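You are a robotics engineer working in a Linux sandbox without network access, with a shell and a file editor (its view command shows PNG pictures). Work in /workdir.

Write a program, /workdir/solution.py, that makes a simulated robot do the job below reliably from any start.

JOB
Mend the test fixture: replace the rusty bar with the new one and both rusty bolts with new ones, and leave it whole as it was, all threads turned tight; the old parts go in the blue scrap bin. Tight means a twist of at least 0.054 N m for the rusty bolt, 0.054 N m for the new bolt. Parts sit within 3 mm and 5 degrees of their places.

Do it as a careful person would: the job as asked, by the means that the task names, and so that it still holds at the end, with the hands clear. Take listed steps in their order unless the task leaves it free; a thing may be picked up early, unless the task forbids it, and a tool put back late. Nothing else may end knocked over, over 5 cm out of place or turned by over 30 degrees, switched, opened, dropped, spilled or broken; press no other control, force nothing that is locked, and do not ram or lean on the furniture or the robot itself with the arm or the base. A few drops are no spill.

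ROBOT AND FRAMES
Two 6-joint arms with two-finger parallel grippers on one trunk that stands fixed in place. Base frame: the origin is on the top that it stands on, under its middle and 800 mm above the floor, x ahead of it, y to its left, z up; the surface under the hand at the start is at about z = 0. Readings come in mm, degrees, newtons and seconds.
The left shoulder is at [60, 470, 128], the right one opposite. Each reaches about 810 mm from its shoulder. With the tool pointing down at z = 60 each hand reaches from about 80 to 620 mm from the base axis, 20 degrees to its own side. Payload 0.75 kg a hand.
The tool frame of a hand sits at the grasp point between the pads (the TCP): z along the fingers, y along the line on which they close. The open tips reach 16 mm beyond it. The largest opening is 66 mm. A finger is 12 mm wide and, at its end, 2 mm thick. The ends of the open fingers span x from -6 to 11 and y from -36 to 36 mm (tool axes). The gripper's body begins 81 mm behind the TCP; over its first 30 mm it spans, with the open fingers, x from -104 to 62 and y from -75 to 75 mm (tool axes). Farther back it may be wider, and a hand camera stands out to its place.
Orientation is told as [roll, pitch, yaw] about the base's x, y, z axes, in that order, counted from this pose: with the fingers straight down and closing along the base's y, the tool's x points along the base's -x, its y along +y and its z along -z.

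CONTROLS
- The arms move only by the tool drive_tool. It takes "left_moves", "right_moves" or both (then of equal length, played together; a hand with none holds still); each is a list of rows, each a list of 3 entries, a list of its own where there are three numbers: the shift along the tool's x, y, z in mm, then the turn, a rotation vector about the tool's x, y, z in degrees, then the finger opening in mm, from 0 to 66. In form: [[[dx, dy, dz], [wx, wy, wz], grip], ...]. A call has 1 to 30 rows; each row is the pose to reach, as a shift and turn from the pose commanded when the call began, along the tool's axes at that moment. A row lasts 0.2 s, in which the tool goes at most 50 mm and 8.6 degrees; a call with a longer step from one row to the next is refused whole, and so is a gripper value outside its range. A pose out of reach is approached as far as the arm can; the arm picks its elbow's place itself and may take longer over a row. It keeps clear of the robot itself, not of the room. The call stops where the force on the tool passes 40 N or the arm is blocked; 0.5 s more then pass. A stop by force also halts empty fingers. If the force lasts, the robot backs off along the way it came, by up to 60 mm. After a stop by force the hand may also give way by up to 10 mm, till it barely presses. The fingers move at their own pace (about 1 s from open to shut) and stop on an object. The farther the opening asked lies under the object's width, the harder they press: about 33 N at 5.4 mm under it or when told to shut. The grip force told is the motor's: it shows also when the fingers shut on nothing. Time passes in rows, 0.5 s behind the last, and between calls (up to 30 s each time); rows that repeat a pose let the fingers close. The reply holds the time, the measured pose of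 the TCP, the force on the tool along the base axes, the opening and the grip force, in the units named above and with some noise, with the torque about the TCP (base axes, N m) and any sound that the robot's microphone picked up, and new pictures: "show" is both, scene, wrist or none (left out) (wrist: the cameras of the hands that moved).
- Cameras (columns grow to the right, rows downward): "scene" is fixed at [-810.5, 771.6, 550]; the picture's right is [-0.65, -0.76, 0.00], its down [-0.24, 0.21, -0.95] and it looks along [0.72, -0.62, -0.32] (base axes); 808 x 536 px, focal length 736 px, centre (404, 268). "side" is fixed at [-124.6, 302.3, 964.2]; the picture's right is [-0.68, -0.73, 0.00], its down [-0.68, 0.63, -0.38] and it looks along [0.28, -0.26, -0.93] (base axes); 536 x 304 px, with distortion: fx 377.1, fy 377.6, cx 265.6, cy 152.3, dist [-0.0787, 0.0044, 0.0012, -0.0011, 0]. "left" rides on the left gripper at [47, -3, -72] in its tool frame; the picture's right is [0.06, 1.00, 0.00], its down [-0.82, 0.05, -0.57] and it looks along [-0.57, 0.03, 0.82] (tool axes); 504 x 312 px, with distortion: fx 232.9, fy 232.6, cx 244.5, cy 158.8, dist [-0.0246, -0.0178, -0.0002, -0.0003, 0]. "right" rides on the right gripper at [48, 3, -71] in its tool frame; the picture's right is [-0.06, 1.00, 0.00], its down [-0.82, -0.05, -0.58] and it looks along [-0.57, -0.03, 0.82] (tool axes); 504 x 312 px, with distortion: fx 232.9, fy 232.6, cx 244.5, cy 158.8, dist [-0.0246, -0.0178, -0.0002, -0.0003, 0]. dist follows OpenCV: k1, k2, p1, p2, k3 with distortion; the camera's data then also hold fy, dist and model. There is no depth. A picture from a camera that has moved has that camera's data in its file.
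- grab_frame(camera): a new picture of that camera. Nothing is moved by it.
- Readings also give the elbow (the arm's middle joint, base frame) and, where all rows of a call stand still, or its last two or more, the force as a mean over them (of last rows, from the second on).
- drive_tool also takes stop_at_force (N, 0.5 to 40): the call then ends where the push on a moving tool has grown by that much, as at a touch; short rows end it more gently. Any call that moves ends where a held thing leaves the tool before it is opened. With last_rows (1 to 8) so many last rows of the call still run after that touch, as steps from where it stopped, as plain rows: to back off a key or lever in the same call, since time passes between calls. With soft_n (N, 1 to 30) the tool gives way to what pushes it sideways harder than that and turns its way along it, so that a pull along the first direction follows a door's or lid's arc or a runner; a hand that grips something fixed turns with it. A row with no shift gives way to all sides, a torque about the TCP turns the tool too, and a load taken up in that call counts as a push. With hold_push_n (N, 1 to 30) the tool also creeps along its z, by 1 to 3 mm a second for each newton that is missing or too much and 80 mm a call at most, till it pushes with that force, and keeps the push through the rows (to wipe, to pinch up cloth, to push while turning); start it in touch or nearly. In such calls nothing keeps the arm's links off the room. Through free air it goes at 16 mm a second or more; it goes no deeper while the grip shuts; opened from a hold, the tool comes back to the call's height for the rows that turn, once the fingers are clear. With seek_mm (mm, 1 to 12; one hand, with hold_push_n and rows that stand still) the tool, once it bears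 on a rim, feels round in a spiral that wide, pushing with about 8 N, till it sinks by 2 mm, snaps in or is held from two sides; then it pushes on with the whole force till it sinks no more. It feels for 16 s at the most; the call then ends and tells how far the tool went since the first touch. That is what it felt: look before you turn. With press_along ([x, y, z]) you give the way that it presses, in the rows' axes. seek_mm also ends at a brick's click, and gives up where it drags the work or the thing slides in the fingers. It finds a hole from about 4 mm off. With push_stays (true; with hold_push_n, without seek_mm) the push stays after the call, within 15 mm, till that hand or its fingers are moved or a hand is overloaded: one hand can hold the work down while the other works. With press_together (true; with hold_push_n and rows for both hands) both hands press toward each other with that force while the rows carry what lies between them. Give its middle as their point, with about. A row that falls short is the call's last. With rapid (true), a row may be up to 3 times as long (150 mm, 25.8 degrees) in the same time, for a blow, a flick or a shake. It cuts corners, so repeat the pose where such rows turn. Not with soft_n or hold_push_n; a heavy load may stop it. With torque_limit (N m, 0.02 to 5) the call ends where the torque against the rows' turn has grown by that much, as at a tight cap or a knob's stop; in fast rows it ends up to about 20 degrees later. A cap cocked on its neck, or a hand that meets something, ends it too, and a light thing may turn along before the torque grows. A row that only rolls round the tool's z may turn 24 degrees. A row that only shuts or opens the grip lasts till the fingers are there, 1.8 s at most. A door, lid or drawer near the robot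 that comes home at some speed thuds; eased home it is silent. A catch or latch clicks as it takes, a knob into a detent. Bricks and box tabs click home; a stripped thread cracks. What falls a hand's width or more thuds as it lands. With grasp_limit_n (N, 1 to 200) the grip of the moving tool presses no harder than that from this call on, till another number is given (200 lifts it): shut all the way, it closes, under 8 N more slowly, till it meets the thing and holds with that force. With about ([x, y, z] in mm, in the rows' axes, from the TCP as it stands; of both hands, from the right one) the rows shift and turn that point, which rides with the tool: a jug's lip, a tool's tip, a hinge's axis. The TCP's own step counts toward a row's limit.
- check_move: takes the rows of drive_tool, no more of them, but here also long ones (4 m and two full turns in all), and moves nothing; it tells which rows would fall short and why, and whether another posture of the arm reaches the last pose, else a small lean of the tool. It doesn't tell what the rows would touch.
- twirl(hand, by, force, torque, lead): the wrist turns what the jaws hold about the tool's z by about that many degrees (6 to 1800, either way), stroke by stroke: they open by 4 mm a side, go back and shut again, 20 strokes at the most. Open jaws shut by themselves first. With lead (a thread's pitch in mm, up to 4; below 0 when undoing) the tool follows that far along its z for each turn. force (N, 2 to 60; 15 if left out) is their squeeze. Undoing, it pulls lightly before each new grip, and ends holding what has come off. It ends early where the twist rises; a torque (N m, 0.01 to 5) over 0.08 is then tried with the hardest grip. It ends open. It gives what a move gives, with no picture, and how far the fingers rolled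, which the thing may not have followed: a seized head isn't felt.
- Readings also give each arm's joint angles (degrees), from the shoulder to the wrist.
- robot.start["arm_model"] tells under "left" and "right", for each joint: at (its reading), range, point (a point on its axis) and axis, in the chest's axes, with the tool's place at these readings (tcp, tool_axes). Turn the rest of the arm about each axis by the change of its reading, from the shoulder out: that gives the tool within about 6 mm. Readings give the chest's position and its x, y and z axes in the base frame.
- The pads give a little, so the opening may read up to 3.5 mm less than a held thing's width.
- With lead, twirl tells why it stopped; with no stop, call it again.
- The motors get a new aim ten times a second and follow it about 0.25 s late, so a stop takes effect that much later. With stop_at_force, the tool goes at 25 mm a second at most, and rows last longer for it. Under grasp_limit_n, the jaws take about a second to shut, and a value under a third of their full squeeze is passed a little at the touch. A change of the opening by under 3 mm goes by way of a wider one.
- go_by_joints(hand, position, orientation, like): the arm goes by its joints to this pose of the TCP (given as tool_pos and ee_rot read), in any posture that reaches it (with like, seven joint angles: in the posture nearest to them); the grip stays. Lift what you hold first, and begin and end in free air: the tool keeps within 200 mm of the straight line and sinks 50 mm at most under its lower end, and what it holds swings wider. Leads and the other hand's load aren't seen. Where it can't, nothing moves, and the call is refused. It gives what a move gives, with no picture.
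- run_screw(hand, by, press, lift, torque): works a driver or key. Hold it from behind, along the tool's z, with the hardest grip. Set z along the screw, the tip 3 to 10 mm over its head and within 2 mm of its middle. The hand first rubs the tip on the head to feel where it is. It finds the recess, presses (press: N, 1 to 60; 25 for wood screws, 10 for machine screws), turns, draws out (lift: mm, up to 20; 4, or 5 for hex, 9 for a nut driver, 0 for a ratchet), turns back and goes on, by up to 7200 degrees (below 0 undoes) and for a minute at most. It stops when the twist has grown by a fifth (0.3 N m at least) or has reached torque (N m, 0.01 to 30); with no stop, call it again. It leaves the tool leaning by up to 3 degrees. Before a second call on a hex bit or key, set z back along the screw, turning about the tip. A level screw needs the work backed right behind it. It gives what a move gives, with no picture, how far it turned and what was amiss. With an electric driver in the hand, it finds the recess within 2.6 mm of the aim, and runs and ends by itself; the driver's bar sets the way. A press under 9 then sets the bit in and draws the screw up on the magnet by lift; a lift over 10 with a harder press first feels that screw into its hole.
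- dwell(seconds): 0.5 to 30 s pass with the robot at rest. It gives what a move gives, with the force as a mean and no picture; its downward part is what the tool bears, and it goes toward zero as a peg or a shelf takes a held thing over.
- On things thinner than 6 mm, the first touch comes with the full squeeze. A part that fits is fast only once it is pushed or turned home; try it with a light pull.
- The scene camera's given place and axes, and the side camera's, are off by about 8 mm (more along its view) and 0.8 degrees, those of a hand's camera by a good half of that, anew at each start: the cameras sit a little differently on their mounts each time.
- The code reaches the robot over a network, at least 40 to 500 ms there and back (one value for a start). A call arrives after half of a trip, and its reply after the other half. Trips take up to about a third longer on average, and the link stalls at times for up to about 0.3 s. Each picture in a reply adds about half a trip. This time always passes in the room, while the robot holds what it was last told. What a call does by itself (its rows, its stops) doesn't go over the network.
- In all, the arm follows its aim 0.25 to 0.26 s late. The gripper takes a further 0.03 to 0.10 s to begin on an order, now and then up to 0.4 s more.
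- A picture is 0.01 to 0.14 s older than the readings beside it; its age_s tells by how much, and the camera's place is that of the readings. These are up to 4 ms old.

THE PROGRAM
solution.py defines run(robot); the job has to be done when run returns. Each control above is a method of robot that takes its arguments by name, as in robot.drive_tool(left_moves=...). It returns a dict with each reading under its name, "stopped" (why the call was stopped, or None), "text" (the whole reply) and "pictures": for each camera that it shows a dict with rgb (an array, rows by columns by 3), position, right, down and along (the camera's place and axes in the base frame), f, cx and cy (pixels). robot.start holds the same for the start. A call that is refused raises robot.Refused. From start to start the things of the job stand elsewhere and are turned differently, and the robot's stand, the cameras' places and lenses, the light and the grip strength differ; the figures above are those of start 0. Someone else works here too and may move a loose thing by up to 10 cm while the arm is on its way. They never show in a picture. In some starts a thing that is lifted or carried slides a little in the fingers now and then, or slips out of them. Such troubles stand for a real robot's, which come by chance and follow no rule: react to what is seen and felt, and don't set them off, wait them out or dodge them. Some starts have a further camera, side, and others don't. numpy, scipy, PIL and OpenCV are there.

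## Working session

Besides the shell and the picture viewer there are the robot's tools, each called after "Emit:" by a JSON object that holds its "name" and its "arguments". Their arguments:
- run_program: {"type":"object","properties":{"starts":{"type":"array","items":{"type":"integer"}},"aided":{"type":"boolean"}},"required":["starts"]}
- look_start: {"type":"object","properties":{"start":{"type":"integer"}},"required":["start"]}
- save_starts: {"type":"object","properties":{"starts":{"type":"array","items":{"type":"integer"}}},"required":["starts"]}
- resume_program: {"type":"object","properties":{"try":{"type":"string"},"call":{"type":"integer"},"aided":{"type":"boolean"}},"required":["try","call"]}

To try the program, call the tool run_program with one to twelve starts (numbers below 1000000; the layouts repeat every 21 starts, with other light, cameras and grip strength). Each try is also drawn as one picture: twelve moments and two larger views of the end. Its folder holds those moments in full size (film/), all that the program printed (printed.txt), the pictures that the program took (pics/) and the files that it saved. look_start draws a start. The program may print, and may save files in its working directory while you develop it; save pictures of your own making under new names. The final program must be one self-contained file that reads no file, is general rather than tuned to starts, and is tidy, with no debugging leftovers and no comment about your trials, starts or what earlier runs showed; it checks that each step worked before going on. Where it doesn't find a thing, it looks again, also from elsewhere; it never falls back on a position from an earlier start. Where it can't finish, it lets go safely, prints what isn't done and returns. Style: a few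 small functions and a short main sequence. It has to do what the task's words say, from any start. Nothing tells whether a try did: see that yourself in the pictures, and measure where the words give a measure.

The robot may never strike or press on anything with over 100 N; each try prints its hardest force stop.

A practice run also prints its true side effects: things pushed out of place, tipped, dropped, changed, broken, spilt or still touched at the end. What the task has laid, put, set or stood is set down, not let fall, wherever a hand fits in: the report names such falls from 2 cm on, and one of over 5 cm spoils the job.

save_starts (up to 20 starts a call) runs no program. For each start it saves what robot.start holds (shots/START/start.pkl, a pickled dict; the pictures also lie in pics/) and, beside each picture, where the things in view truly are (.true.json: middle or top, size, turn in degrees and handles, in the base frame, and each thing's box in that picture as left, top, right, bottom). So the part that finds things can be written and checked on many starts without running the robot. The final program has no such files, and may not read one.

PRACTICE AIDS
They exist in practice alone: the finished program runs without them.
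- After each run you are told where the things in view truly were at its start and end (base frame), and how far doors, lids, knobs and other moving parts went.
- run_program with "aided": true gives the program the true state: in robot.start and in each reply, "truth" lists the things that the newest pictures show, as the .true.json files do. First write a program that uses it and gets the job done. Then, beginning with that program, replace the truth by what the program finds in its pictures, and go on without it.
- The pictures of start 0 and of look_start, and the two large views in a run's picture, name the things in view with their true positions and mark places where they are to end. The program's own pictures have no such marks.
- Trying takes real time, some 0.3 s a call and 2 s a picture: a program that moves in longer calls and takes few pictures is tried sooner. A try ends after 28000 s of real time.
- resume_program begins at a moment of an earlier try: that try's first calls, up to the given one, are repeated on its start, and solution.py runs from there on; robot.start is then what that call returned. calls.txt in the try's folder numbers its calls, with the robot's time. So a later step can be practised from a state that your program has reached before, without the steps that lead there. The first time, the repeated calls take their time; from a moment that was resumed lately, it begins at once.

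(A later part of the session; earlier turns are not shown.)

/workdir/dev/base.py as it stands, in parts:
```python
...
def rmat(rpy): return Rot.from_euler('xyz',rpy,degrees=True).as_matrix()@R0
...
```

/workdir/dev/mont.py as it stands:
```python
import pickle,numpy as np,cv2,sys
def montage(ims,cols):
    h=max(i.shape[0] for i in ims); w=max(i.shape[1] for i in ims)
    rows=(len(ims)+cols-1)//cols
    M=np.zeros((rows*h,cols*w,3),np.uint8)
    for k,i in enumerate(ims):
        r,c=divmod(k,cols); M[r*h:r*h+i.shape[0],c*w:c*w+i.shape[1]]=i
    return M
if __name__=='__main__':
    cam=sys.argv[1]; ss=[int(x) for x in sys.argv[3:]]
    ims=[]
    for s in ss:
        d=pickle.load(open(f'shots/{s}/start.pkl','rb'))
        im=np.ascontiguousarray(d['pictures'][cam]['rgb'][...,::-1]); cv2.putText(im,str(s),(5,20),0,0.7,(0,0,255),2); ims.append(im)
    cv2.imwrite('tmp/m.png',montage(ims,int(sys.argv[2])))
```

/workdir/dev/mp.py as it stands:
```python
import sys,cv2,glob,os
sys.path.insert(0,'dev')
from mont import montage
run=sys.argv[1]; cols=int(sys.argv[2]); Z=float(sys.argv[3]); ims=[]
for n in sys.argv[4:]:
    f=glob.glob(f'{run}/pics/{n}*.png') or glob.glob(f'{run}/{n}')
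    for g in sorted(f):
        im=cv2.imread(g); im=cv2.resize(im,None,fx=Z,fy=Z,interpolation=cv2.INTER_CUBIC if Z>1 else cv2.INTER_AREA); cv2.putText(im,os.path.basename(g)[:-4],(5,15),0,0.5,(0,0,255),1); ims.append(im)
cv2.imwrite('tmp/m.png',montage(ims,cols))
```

View /workdir/tmp/m.png

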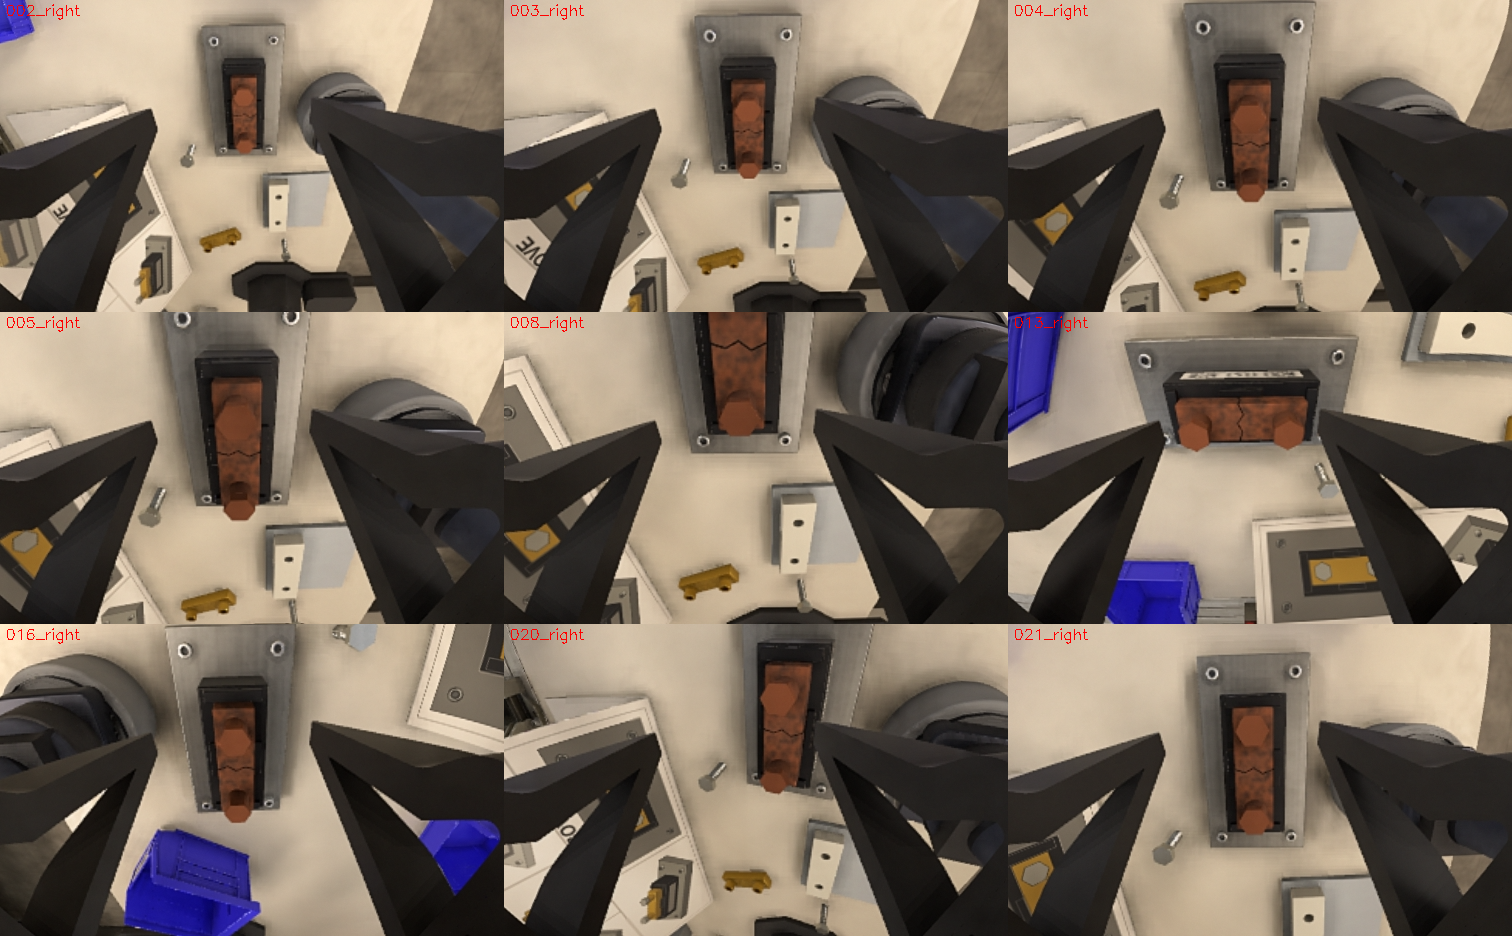

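```bash
cd /workdir; ls runs/004_start0/pics/*.png | xargs -n1 basename | tr '\n' ' '; python3 dev/mp.py runs/004_start0 2 1.6 005_r 078_r 079_r 081_r
```

```text
000_left.png 000_right.png 000_scene.png 000_side.png 001_right.png 002_right.png 002_scene.png 003_right.png 004_right.png 005_right.png 006_right.png 008_right.png 009_right.png 010_right.png 012_right.png 013_right.png 014_right.png 016_right.png 017_right.png 019_right.png 020_right.png 021_right.png 023_right.png 024_right.png 078_right.png 079_right.png 081_right.png 082_right.png 
```

View /workdir/tmp/m.png

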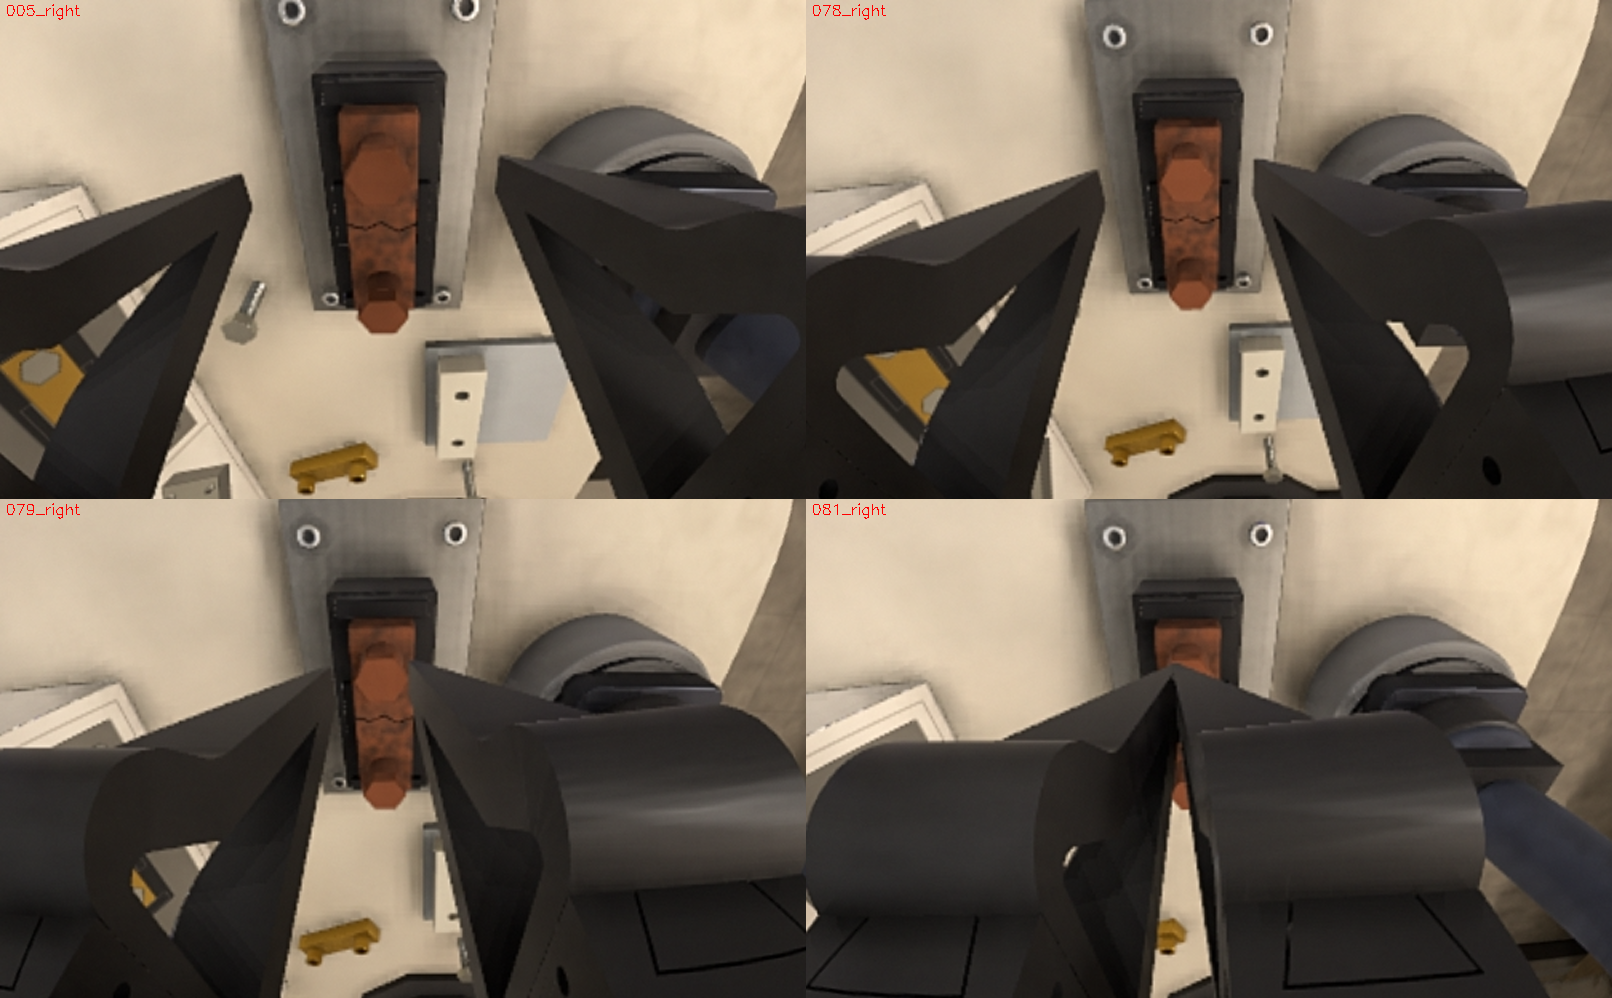

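```bash
cd /workdir; cat > dev/vis0.py <<'E'
import numpy as np, cv2, pickle
from scipy.spatial.transform import Rotation as Rot
from scipy.optimize import least_squares
from scipy import ndimage as ndi
def camT(p):
    R=np.array([p['right'],p['down'],p['along']]).T
    U,_,V=np.linalg.svd(R); T=np.eye(4); T[:3,:3]=U@V; T[:3,3]=p['position']; return T
def proj(p,T,X):
    Xc=(np.asarray(X,float)-T[:3,3])@T[:3,:3]
    x,y=Xc[...,0]/Xc[...,2],Xc[...,1]/Xc[...,2]
    k1,k2,p1,p2,k3=p.get('dist',np.zeros(5)); r=x*x+y*y; g=1+k1*r+k2*r*r
    return np.stack([p['f']*(x*g+2*p1*x*y+p2*(r+2*x*x))+p['cx'],p.get('fy',p['f'])*(y*g+p1*(r+2*y*y)+2*p2*x*y)+p['cy']],-1)
def pert(T,v):
    T=T.copy(); T[:3,:3]=Rot.from_rotvec(v[3:6],degrees=True).as_matrix()@T[:3,:3]; T[:3,3]+=v[:3]; return T
E
cat > dev/t1.py <<'E'
import sys; sys.path.insert(0,'dev')
from vis0 import *
from mont import montage
st,log=pickle.load(open('runs/004_start0/log.pkl','rb'))
P=[(o['pictures']['right'],o) for n,t,k,o in log if o.get('pictures')]
ims=[]
for i in (4,7,10,16):
    p=P[i][0]; T=camT(p); im=np.ascontiguousarray(p['rgb'][...,::-1])
    Z=3
    c=proj(p,T,[120,-20,30]); x0=int(np.clip(c[0]-130,0,504-260)); y0=0
    im=cv2.resize(im[:220,x0:x0+260],None,fx=Z,fy=Z,interpolation=cv2.INTER_CUBIC)
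    im=(255*(im/255.)**0.7).astype(np.uint8)
    for X in [(120,8,83),(120,-48,83),(75,-105,12),(165,-105,12),(75,65,12),(165,65,12)]:
        u=(proj(p,T,X)-[x0,y0]+.5)*Z; cv2.circle(im,tuple(int(a) for a in u),4,(0,255,0),-1)
    ims.append(im)
cv2.imwrite('tmp/m.png',montage(ims,2))
E
python3 dev/t1.py
```

```text
(no output)
```

View /workdir/tmp/m.png

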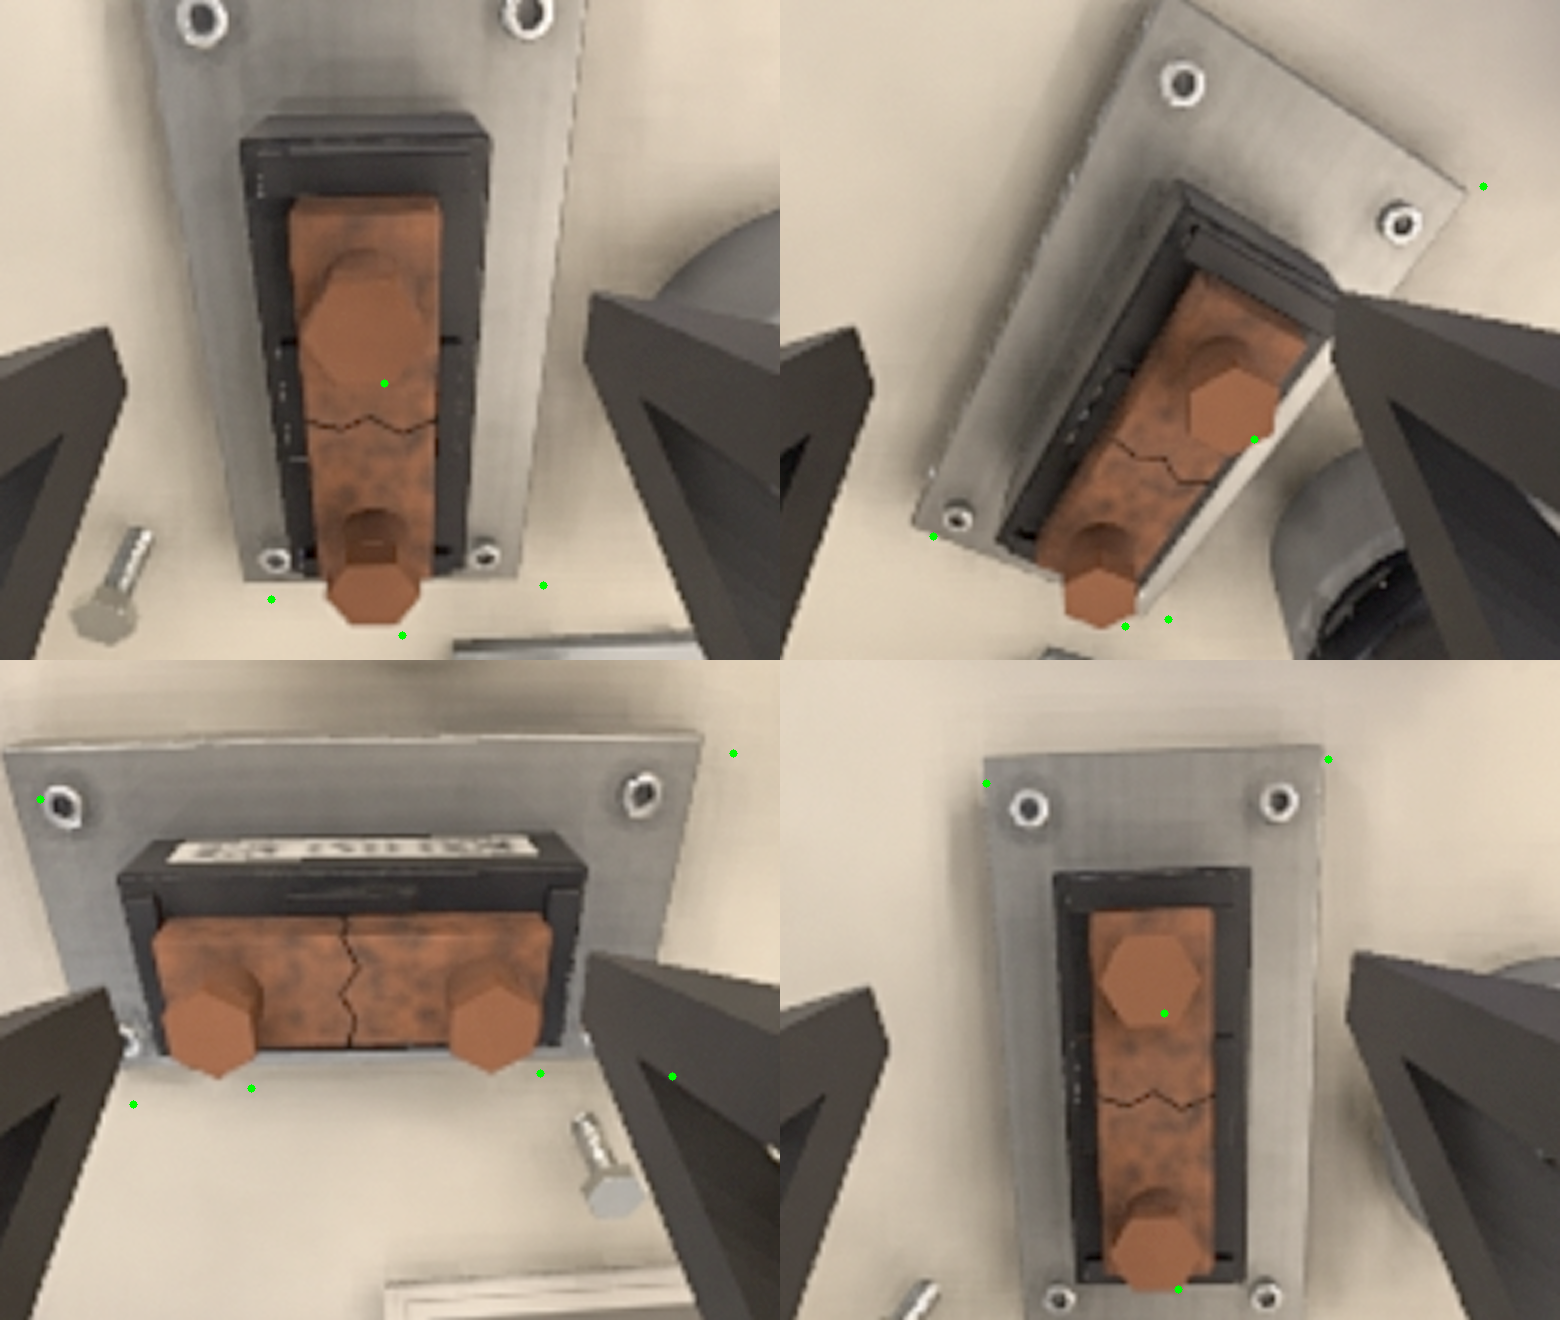

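```bash
cd /workdir; cat > dev/fit0.py <<'E'
from vis0 import *
class Prism:
    def __init__(s,poly,z0,z1,kind):
        poly=np.asarray(poly,float); n=len(poly); s.kind=kind
        lo=np.c_[poly,np.full(n,z0)]; hi=np.c_[poly,np.full(n,z1)]
        e=np.roll(poly,-1,0)-poly; nr=np.c_[e[:,1],-e[:,0],np.zeros(n)]; nr/=np.linalg.norm(nr,axis=1)[:,None]
        s.N=np.r_[nr,[[0,0,1],[0,0,-1]]]; s.d=np.r_[(nr*lo).sum(1),z1,-z0]
        i=np.arange(n); j=(i+1)%n
        s.A=np.r_[hi,lo,lo[j]]; s.B=np.r_[hi[j],lo[j],hi[j]]
        s.F=np.r_[np.c_[i,np.full(n,n)],np.c_[i,np.full(n,n+1)],np.c_[i,j]]
        s.mid=np.r_[poly.mean(0),(z0+z1)/2]
    def hit(s,C,D):
        den=D@s.N.T; num=s.d-s.N@C
        with np.errstate(divide='ignore',invalid='ignore'): t=num/den
        t0=np.where(den<0,t,-np.inf).max(-1); t1=np.where(den>0,t,np.inf).min(-1)
        return np.where((t0<t1)&(t0>0),t0,np.inf)
def box(a,b,z0,z1,kind,c=(0,0)): return Prism(np.array([[a,-b],[a,b],[-a,b],[-a,-b]])+c,z0,z1,kind)
def ngon(r,n,z0,z1,kind,c=(0,0),ph=0):
    a=np.radians(ph)+np.arange(n)*2*np.pi/n; return Prism(r*np.c_[np.cos(a),np.sin(a)]+c,z0,z1,kind)
def contour(parts,C,step=3):
    out=[]
    for k,p in enumerate(parts):
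        fr=p.N@C>p.d; sel=np.where(fr[p.F[:,0]]!=fr[p.F[:,1]])[0]
        for e in sel:
            L=np.linalg.norm(p.B[e]-p.A[e]); n=max(1,int(round(L/step)))
            for t in (np.arange(n)+.5)/n: out.append((k,e,t))
    out=np.array(out); X,Tn=pts(parts,out)
    nr=np.cross(Tn,X-C); nr/=np.linalg.norm(nr,axis=1)[:,None]
    mid=np.array([parts[int(k)].mid for k in out[:,0]]); nr*=np.sign(((X-mid)*nr).sum(1))[:,None]
    kinds=np.array([p.kind for p in parts]+['none']); own=kinds[out[:,0].astype(int)]
    def first(Y):
        H=np.array([p.hit(C,Y-C) for p in parts]); k=H.argmin(0); k[~np.isfinite(H.min(0))]=-1; return k,H.min(0)
    ki,ti=first(X-0.3*nr); ko,_=first(X+0.3*nr); ko2,_=first(X+1.5*nr)
    ok=(ki==out[:,0])&(kinds[ko]!=own)&(kinds[ko2]==kinds[ko])
    _,t=first(X+0.3*nr); ok&=t>0.97
    return out[ok],X[ok],nr[ok],own[ok],kinds[ko][ok]
def pts(parts,idx):
    A=np.array([parts[int(k)].A[int(e)] for k,e,t in idx]); B=np.array([parts[int(k)].B[int(e)] for k,e,t in idx])
    return A+(B-A)*idx[:,2:3],(B-A)/np.linalg.norm(B-A,axis=1)[:,None]
def profiles(img,u,n,L,ds=0.5):
    s=np.arange(-L,L+ds/2,ds); q=u[:,None]+n[:,None]*s[None,:,None]
    return s,cv2.remap(img,q[...,0].astype(np.float32),q[...,1].astype(np.float32),cv2.INTER_LINEAR,borderMode=cv2.BORDER_REPLICATE)
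def normals(p,T,X,Tn,nr):
    u=proj(p,T,X); t=proj(p,T,X+.1*Tn)-u; n=np.c_[t[:,1],-t[:,0]]; n/=np.linalg.norm(n,axis=1)[:,None]
    n*=np.sign(((proj(p,T,X+.1*nr)-u)*n).sum(1))[:,None]; return u,n
E
cat > dev/t2.py <<'E'
import sys; sys.path.insert(0,'dev')
from fit0 import *
from mont import montage
st,log=pickle.load(open('runs/004_start0/log.pkl','rb'))
P=[(o['pictures']['right'],o) for n,t,k,o in log if o.get('pictures')][1:19]
O=np.array([120,-20,0.])
def model(g):
    h1,ba,bb,hb,rb=g
    return [box(45,85,0,h1,'plate'),box(ba,bb,h1,50,'black'),box(13,42,50,hb,'rust')]+[ngon(rb,16,hb,76,'rust',(0,y)) for y in(-28,28)]+[ngon(9.81,6,76,83,'rust',(0,y),0) for y in(-28,28)]
g=np.array([12,22,52,64,8.])
def fmask(p,u):
    x,y=u[:,0],u[:,1]
    return ((y>100+ (151-x)*0.35)&(x<163-(y-129)*0.3))|((y>90+(x-312)*0.3)&(x>304+(y-118)*0.38))|(x<3)|(x>500)|(y<3)|(y>308)
def feats(p):
    im=p['rgb'].astype(np.float32); return im
def measure(p,T,parts,L):
    idx,X,nr,own,oth=contour(parts,T[:3,3]); _,Tn=pts(parts,idx)
    u,n=normals(p,T,X,Tn,nr); ok=~fmask(p,u)
    s,pr=profiles(feats(p),u,n,L+1)
    f=np.where((own=='rust')[:,None],-(pr[...,0]-pr[...,1])*2.5,pr.mean(-1))
    gr=(f[:,4:]-f[:,:-4]); s=s[2:-2]
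    sc=gr*np.exp(-.5*(s/(L*.8))**2); k=sc.argmax(1).clip(1,len(s)-2); i=np.arange(len(k))
    a,b,c=gr[i,k-1],gr[i,k],gr[i,k+1]; off=s[k]+.5*np.clip(.5*(a-c)/np.minimum(a-2*b+c,-1e-6),-1,1)
    ok&=(b>15)
    return idx[ok],(u+n*off[:,None])[ok],n[ok],own[ok]
Ts=[]
for p,o in P:
    T=camT(p); T[:3,3]-=O; parts=model(g)
    im=p['rgb'].astype(float); m=((im[...,0]-im[...,1])>45)&(im[...,0]>1.6*im[...,1])
    yy,xx=np.nonzero(m); c=np.array([xx.mean(),yy.mean()])
    r=least_squares(lambda v:np.r_[proj(p,pert(T,v),[0,0,70])-c,v/[5,5,5,3,3,3]*.5],np.zeros(6)); T0=T; v=r.x
    for L in (12,8,6,4,3,2,2):
        idx,q,n,own=measure(p,pert(T0,v),parts,L); X,_=pts(parts,idx)
        v=least_squares(lambda v:np.r_[((proj(p,pert(T0,v),X)-q)*n).sum(1),v/10],v,loss='soft_l1',f_scale=L/6).x
    Ts.append(pert(T0,v))
for it in range(4):
    parts=model(g); M=[measure(p,T,parts,3) for (p,o),T in zip(P,Ts)]
    def res(z):
        pa=model(z[:5]); r=[]
        for k,((p,o),T,(idx,q,n,own)) in enumerate(zip(P,Ts,M)):
            A=np.concatenate([x.A for x in pa]);B=np.concatenate([x.B for x in pa]);of=np.r_[0,np.cumsum([len(x.A) for x in pa])]; e=of[idx[:,0].astype(int)]+idx[:,1].astype(int)
            X=A[e]+(B[e]-A[e])*idx[:,2:3]
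            r.append(((proj(p,pert(T,z[6+6*k:12+6*k]),X)-q)*n).sum(1)+z[5])
        return np.concatenate(r)
    r=least_squares(res,np.r_[g,0,np.zeros(6*len(P))],loss='soft_l1',f_scale=.4,max_nfev=12); g=r.x[:5]; Ts=[pert(T,r.x[6+6*k:12+6*k]) for k,T in enumerate(Ts)]
    print(g.round(2),r.x[5],np.median(abs(r.fun)))
ims=[]
for (p,o),T in zip(P,Ts):
    Tr=camT(p); w=Rot.from_matrix(T[:3,:3]@Tr[:3,:3].T).as_rotvec(degrees=True); D=T.copy(); D[:3,3]+=O; D=D@np.linalg.inv(Tr)
    tcp=np.array(o['right_tool_pos']); print(o['right_tool_pos'],o['right_ee_rot'],'dTCP',(D[:3,:3]@tcp+D[:3,3]-tcp).round(1),'w',w.round(2),o['right_joint angles'])
    im=cv2.resize(np.ascontiguousarray(p['rgb'][:230,120:380,::-1]),None,fx=2,fy=2,interpolation=cv2.INTER_CUBIC)
    for u in proj(p,T,contour(model(g),T[:3,3])[1]): cv2.circle(im,tuple(int(a) for a in (u-[120,0]+.5)*2),1,(0,255,0),-1)
    ims.append(im)
cv2.imwrite('tmp/m.png',montage(ims[2::3],3))
E
time python3 dev/t2.py
```

```text
[15.15 22.42 51.82 64.3  98.17] -0.22151895115835152 0.3506707345442646
[15.15 22.42 51.82 64.3  98.33] 0.47442392344173295 0.07497345215540402
[15.15 22.42 51.82 64.3  99.59] 0.13386389598990586 0.28161978234209784
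[15.15 22.42 51.82 64.3  99.75] 1.0867250553708223 0.5106020867772318
[118.6, -85.3, 224.0] [-0.3, -0.2, 90.1] dTCP [-2.1  2.7  3.3] w [0.77 0.36 2.5 ] [81.5, 5.6, 0.0, 83.9, -0.3, 90.4, -8.6]
[120.5, -75.6, 164.8] [-0.5, -1.0, 90.1] dTCP [-2.5  6.2  4.8] w [-0.76 -0.32  2.71] [81.4, 7.9, 0.0, 92.2, -0.3, 78.9, -8.6]
[120.8, -62.2, 127.2] [-0.1, 0.8, 90.1] dTCP [-2.8  5.6  4.3] w [-0.56 -0.37  2.86] [81.7, 13.1, 0.0, 92.4, -0.2, 75.3, -8.4]
[119.4, -49.8, 108.2] [0.5, 0.4, 90.0] dTCP [-2.8 11.   3.2] w [ 1.14 -0.12  2.92] [81.8, 16.1, 0.0, 91.7, 0.4, 72.8, -8.4]
[119.5, -19.2, 130.3] [0.1, -0.5, 90.0] dTCP [-1.  -1.6  3.1] w [7.28 0.41 2.25] [82.4, 20.1, 0.0, 81.3, 0.1, 78.2, -7.7]
[119.0, 8.0, 109.0] [0.0, 0.2, 90.1] dTCP [-2.3 -7.6  3.7] w [-2.35 -1.4   2.83] [83.0, 26.8, 0.0, 74.7, 0.0, 78.7, -7.2]
[149.9, -57.1, 124.6] [0.5, 0.7, 119.8] dTCP [ 2.3 -2.   4.2] w [1.43 4.66 1.73] [77.7, 15.1, 0.0, 89.9, -0.1, 75.9, -42.1]
[101.7, -60.3, 129.5] [-0.1, -0.3, 60.2] dTCP [ 1.1 26.2  9.4] w [-2.04  1.31  2.12] [84.3, 12.2, 0.0, 93.1, -0.2, 74.6, 24.1]
[99.8, -43.5, 136.5] [0.6, -0.6, 30.3] dTCP [15.5  7.8  8.8] w [ 2.82 17.23  1.51] [84.7, 14.6, 0.0, 88.4, -0.1, 76.3, 54.4]
[99.2, -20.5, 129.7] [0.0, 0.2, 0.1] dTCP [9.5 4.3 8.8] w [2.29 1.83 2.8 ] [84.9, 19.8, 0.0, 81.9, 0.3, 78.3, 84.7]
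[101.2, 0.2, 130.8] [-0.1, -0.2, -45.2] dTCP [9.8 6.4 8.2] w [-1.25 -0.33  2.01] [85.0, 24.0, 0.0, 75.0, -0.1, 81.1, 130.2]
[118.0, 21.2, 129.4] [0.1, -0.1, -90.0] dTCP [ 6.9 -3.5  7. ] w [ 0.45 -1.68  2.56] [83.3, 28.8, 0.0, 67.6, -0.1, 83.6, 173.2]
[120.3, -16.8, 141.7] [-0.7, 0.1, -0.4] dTCP [8.4 8.5 7.1] w [-0.56  0.46  1.78] [82.4, 21.0, 0.0, 77.8, 0.1, 82.0, 82.7]
[119.9, -60.5, 131.3] [0.1, -0.2, 90.1] dTCP [-3.1  6.   4.6] w [-0.69 -0.5   2.86] [81.6, 12.6, 0.0, 92.3, 0.1, 75.1, -8.5]
[119.3, -43.6, 136.3] [-19.8, -0.9, 90.1] dTCP [-22.2   1.6  18.4] w [-0.42 -8.81  2.03] [91.1, 14.7, 0.0, 90.5, -20.5, 75.3, 6.5]
[121.8, -39.4, 130.2] [-0.5, 20.0, 89.9] dTCP [-2.8  6.2  3.3] w [-0.31  0.13  2.09] [83.1, 30.9, 0.0, 66.2, -2.9, 102.8, -7.0]
[118.6, -37.6, 124.1] [0.3, -19.0, 89.7] dTCP [-5.4  9.8  7.1] w [-0.41 -0.49  4.02] [80.9, 6.2, 0.0, 104.6, 4.1, 50.5, -11.0]
[121.5, -63.2, 135.0] [0.0, -0.9, 89.8] dTCP [-3.2  5.6  5.2] w [-0.46 -0.49  2.85] [81.4, 11.5, 0.0, 93.1, 0.1, 74.6, -8.6]
real	0m10.863s
user	0m11.458s
sys	0m0.264s
```

View /workdir/tmp/m.png

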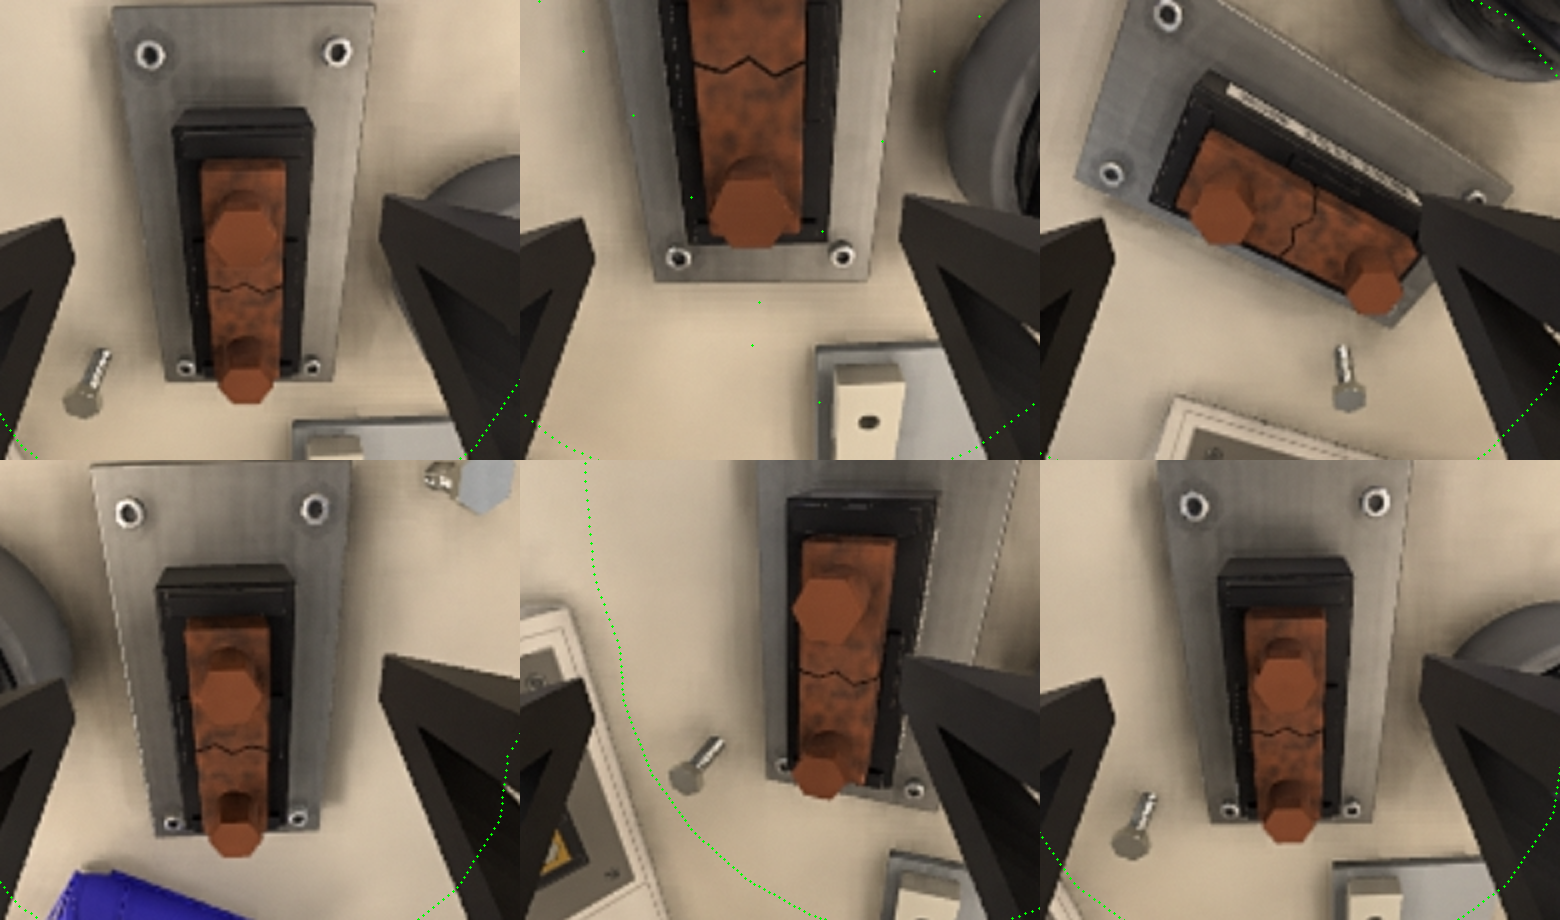

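```bash
cd /workdir; python3 - <<'E'
s=open('dev/t2.py').read()
s=s.replace("g=np.array([12,22,52,64,8.])","g=np.array([15,22.3,52,64,8.]); g0=g.copy()")
s=s.replace("return np.concatenate(r)","return np.concatenate(r+[(z[:5]-g0)*[.3,.3,.3,.3,3]])")
a=s.index("    im=p['rgb'].astype(float); m="); b=s.index("    for L in (12,")
s=s[:a]+'''    T0=T; v=np.r_[2.,4,4,0,0,2.6]; T1=pert(T0,v)
    idx,X,nr,own,oth=contour(parts,T1[:3,3]); u,n=normals(p,T1,X,pts(parts,idx)[1],nr)
    im=cv2.GaussianBlur(feats(p),(0,0),1.5); F={'rust':-(im[...,0]-im[...,1])*2.5,'o':im.mean(-1)}
    G={k:(cv2.Sobel(f,cv2.CV_32F,1,0)/8,cv2.Sobel(f,cv2.CV_32F,0,1)/8) for k,f in F.items()}
    best=(-1,)
    for a in np.arange(-8,8,.4):
      for b in np.arange(-8,8,.4):
        w=Rot.from_rotvec(T1[:3,:3]@[a,b,0],degrees=True)*Rot.from_rotvec(v[3:],degrees=True); vv=np.r_[v[:3],w.as_rotvec(degrees=True)]
        uu=proj(p,pert(T0,vv),X); ok=~fmask(p,uu); x,y=uu[ok].round().astype(int).T; r=own[ok]=='rust'
        sc=np.clip(np.where(r,G['rust'][0][y,x],G['o'][0][y,x])*n[ok,0]+np.where(r,G['rust'][1][y,x],G['o'][1][y,x])*n[ok,1],0,8).sum()
        if sc>best[0]: best=(sc,vv)
    v=best[1]
'''+s[b:]
s=s.replace("(12,8,6,4,3,2,2)","(5,4,4,3,3,2,2)").replace("v/10]","v/4]")
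open('dev/t2.py','w').write(s)
E
time python3 dev/t2.py
```

```text
[16.99 22.48 51.75 63.66  8.  ] -0.08903831783852635 0.3022752477806782
[17.11 22.5  51.78 63.68  8.  ] -0.06487662581030064 0.29428776674851026
[17.17 22.5  51.79 63.68  8.  ] -0.05542912601400467 0.29975341722078674
[17.15 22.49 51.78 63.61  8.  ] -0.04132102938634726 0.3009280373775175
[118.6, -85.3, 224.0] [-0.3, -0.2, 90.1] dTCP [-2.   1.2  5.6] w [ 0.38 -0.27  2.28] [81.5, 5.6, 0.0, 83.9, -0.3, 90.4, -8.6]
[120.5, -75.6, 164.8] [-0.5, -1.0, 90.1] dTCP [-2.7  4.6  6.6] w [-0.28 -0.41  2.72] [81.4, 7.9, 0.0, 92.2, -0.3, 78.9, -8.6]
[120.8, -62.2, 127.2] [-0.1, 0.8, 90.1] dTCP [-2.9  4.5  5.6] w [ 0.   -0.34  2.8 ] [81.7, 13.1, 0.0, 92.4, -0.2, 75.3, -8.4]
[119.4, -49.8, 108.2] [0.5, 0.4, 90.0] dTCP [-3.   4.8  5.6] w [-0.05 -0.28  2.88] [81.8, 16.1, 0.0, 91.7, 0.4, 72.8, -8.4]
[119.5, -19.2, 130.3] [0.1, -0.5, 90.0] dTCP [-3.2  5.2  5. ] w [-0.01 -0.37  2.7 ] [82.4, 20.1, 0.0, 81.3, 0.1, 78.2, -7.7]
[119.0, 8.0, 109.0] [0.0, 0.2, 90.1] dTCP [-4.   5.8  5.6] w [-0.39 -0.56  2.76] [83.0, 26.8, 0.0, 74.7, 0.0, 78.7, -7.2]
[149.9, -57.1, 124.6] [0.5, 0.7, 119.8] dTCP [ 4.9 -1.3  2.8] w [1.11 6.41 1.77] [77.7, 15.1, 0.0, 89.9, -0.1, 75.9, -42.1]
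[101.7, -60.3, 129.5] [-0.1, -0.3, 60.2] dTCP [-0.2  6.7  7. ] w [ 0.48 -0.14  3.02] [84.3, 12.2, 0.0, 93.1, -0.2, 74.6, 24.1]
[99.8, -43.5, 136.5] [0.6, -0.6, 30.3] dTCP [2.3 7.7 6.8] w [ 0.64 -0.96  2.65] [84.7, 14.6, 0.0, 88.4, -0.1, 76.3, 54.4]
[99.2, -20.5, 129.7] [0.0, 0.2, 0.1] dTCP [3.9 7.1 7.6] w [ 0.52 -2.05  2.46] [84.9, 19.8, 0.0, 81.9, 0.3, 78.3, 84.7]
[101.2, 0.2, 130.8] [-0.1, -0.2, -45.2] dTCP [9.4 3.6 8.3] w [ 0.33 -0.55  2.36] [85.0, 24.0, 0.0, 75.0, -0.1, 81.1, 130.2]
[118.0, 21.2, 129.4] [0.1, -0.1, -90.0] dTCP [ 7.5 -2.   7.2] w [-0.33 -1.32  2.57] [83.3, 28.8, 0.0, 67.6, -0.1, 83.6, 173.2]
[120.3, -16.8, 141.7] [-0.7, 0.1, -0.4] dTCP [7.1 6.4 7.3] w [ 0.61 -0.3   1.99] [82.4, 21.0, 0.0, 77.8, 0.1, 82.0, 82.7]
[119.9, -60.5, 131.3] [0.1, -0.2, 90.1] dTCP [-3.1  4.8  5.7] w [-0.11 -0.47  2.82] [81.6, 12.6, 0.0, 92.3, 0.1, 75.1, -8.5]
[119.3, -43.6, 136.3] [-19.8, -0.9, 90.1] dTCP [-4.5  4.3 10. ] w [-0.79  0.15  2.45] [91.1, 14.7, 0.0, 90.5, -20.5, 75.3, 6.5]
[121.8, -39.4, 130.2] [-0.5, 20.0, 89.9] dTCP [-3.   5.8  5.1] w [-0.18  0.04  2.06] [83.1, 30.9, 0.0, 66.2, -2.9, 102.8, -7.0]
[118.6, -37.6, 124.1] [0.3, -19.0, 89.7] dTCP [-4.5  5.1  6.5] w [-0.44 -0.92  3.21] [80.9, 6.2, 0.0, 104.6, 4.1, 50.5, -11.0]
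[121.5, -63.2, 135.0] [0.0, -0.9, 89.8] dTCP [-3.1  4.4  6.2] w [ 0.12 -0.42  2.79] [81.4, 11.5, 0.0, 93.1, 0.1, 74.6, -8.6]
real	0m21.462s
user	0m25.318s
sys	0m0.265s
```

View /workdir/tmp/m.png

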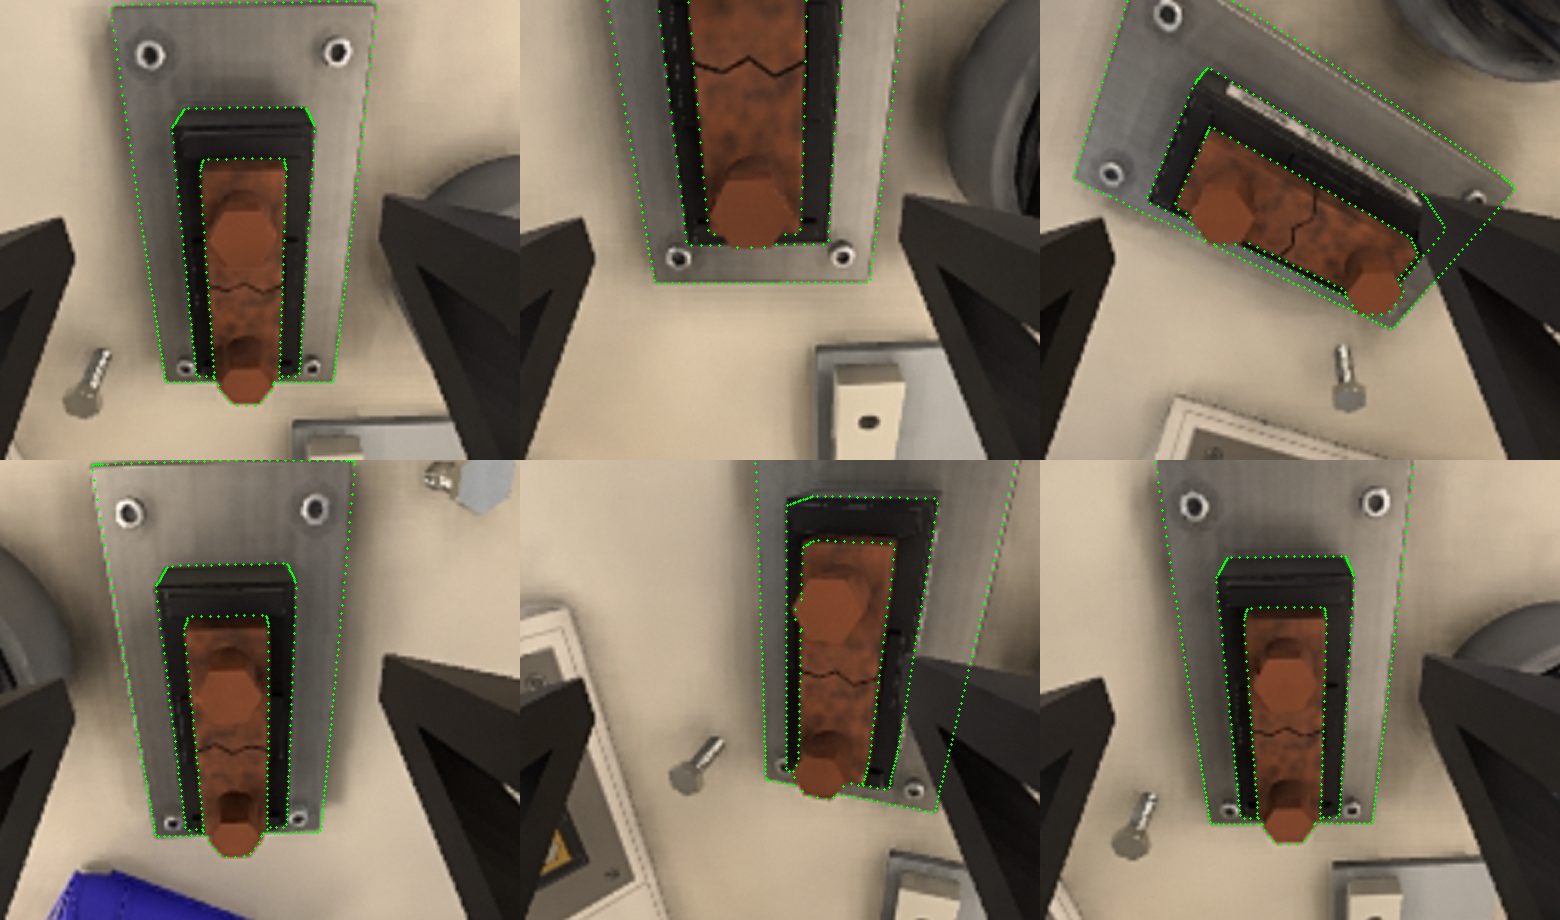

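```bash
cd /workdir; cat > dev/t3.py <<'E'
import sys; sys.path.insert(0,'dev')
from fit0 import *
from base import rmat
from mont import montage
ims=[]
for s in range(12):
    d=pickle.load(open(f'shots/{s}/start.pkl','rb'))
    for h in('left','right'):
        p=d['pictures'][h]; T=camT(p); R=rmat(d[h+'_ee_rot']); P=np.array(d[h+'_tool_pos'])
        if s<5: print(s,h,(R.T@(T[:3,3]-P)).round(1),(R.T@T[:3,:3]).T.round(3).tolist(),p['f'],p['cx'],p['cy'],p['dist'])
        im=cv2.resize(np.ascontiguousarray(p['rgb'][70:190,110:380,::-1]),None,fx=1.5,fy=1.5,interpolation=cv2.INTER_CUBIC)
        for X in [(x,y,16) for x in(-6,6) for y in(-33,33)]:
            u=proj(p,T,P+R@X); cv2.circle(im,tuple(int(a) for a in (u-[110,70]+.5)*1.5),2,(0,255,0),-1)
        ims.append(im)
cv2.imwrite('tmp/m.png',montage(ims,4))
E
python3 dev/t3.py
```

```text
0 left [ 47.   -3.6 -71.5] [[0.059, 0.998, -0.001], [-0.817, 0.048, -0.575], [-0.573, 0.035, 0.819]] 232.9 244.5 158.8 [-0.0246 -0.0178 -0.0002 -0.0003  0.    ]
0 right [ 47.7   2.6 -70.4] [[-0.062, 0.998, -0.002], [-0.816, -0.052, -0.575], [-0.574, -0.034, 0.818]] 232.9 244.5 158.8 [-0.0246 -0.0178 -0.0002 -0.0003  0.    ]
1 left [ 47.5  -2.  -71.6] [[0.06, 0.998, 0.0], [-0.817, 0.049, -0.575], [-0.574, 0.034, 0.818]] 232.9 244.5 158.8 [-0.0246 -0.0178 -0.0002 -0.0003  0.    ]
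1 right [ 47.1   2.9 -70.2] [[-0.06, 0.998, -0.001], [-0.816, -0.049, -0.576], [-0.575, -0.034, 0.818]] 232.9 244.5 158.8 [-0.0246 -0.0178 -0.0002 -0.0003  0.    ]
2 left [ 48.3  -2.7 -71.2] [[0.059, 0.998, 0.0], [-0.817, 0.048, -0.575], [-0.574, 0.034, 0.818]] 232.9 244.5 158.8 [-0.0246 -0.0178 -0.0002 -0.0003  0.    ]
2 right [ 47.2   3.1 -70.4] [[-0.06, 0.998, -0.001], [-0.816, -0.049, -0.576], [-0.575, -0.034, 0.818]] 232.9 244.5 158.8 [-0.0246 -0.0178 -0.0002 -0.0003  0.    ]
3 left [ 47.8  -2.5 -71.6] [[0.059, 0.998, -0.001], [-0.816, 0.047, -0.576], [-0.575, 0.035, 0.818]] 232.9 244.5 158.8 [-0.0246 -0.0178 -0.0002 -0.0003  0.    ]
3 right [ 47.2   2.7 -70.7] [[-0.06, 0.998, -0.001], [-0.817, -0.05, -0.575], [-0.574, -0.034, 0.818]] 232.9 244.5 158.8 [-0.0246 -0.0178 -0.0002 -0.0003  0.    ]
4 left [ 48.   -3.4 -71.4] [[0.06, 0.998, -0.001], [-0.817, 0.049, -0.574], [-0.573, 0.035, 0.819]] 232.9 244.5 158.8 [-0.0246 -0.0178 -0.0002 -0.0003  0.    ]
4 right [ 47.7   3.2 -70.7] [[-0.06, 0.998, -0.0], [-0.817, -0.049, -0.574], [-0.573, -0.034, 0.819]] 232.9 244.5 158.8 [-0.0246 -0.0178 -0.0002 -0.0003  0.    ]
```

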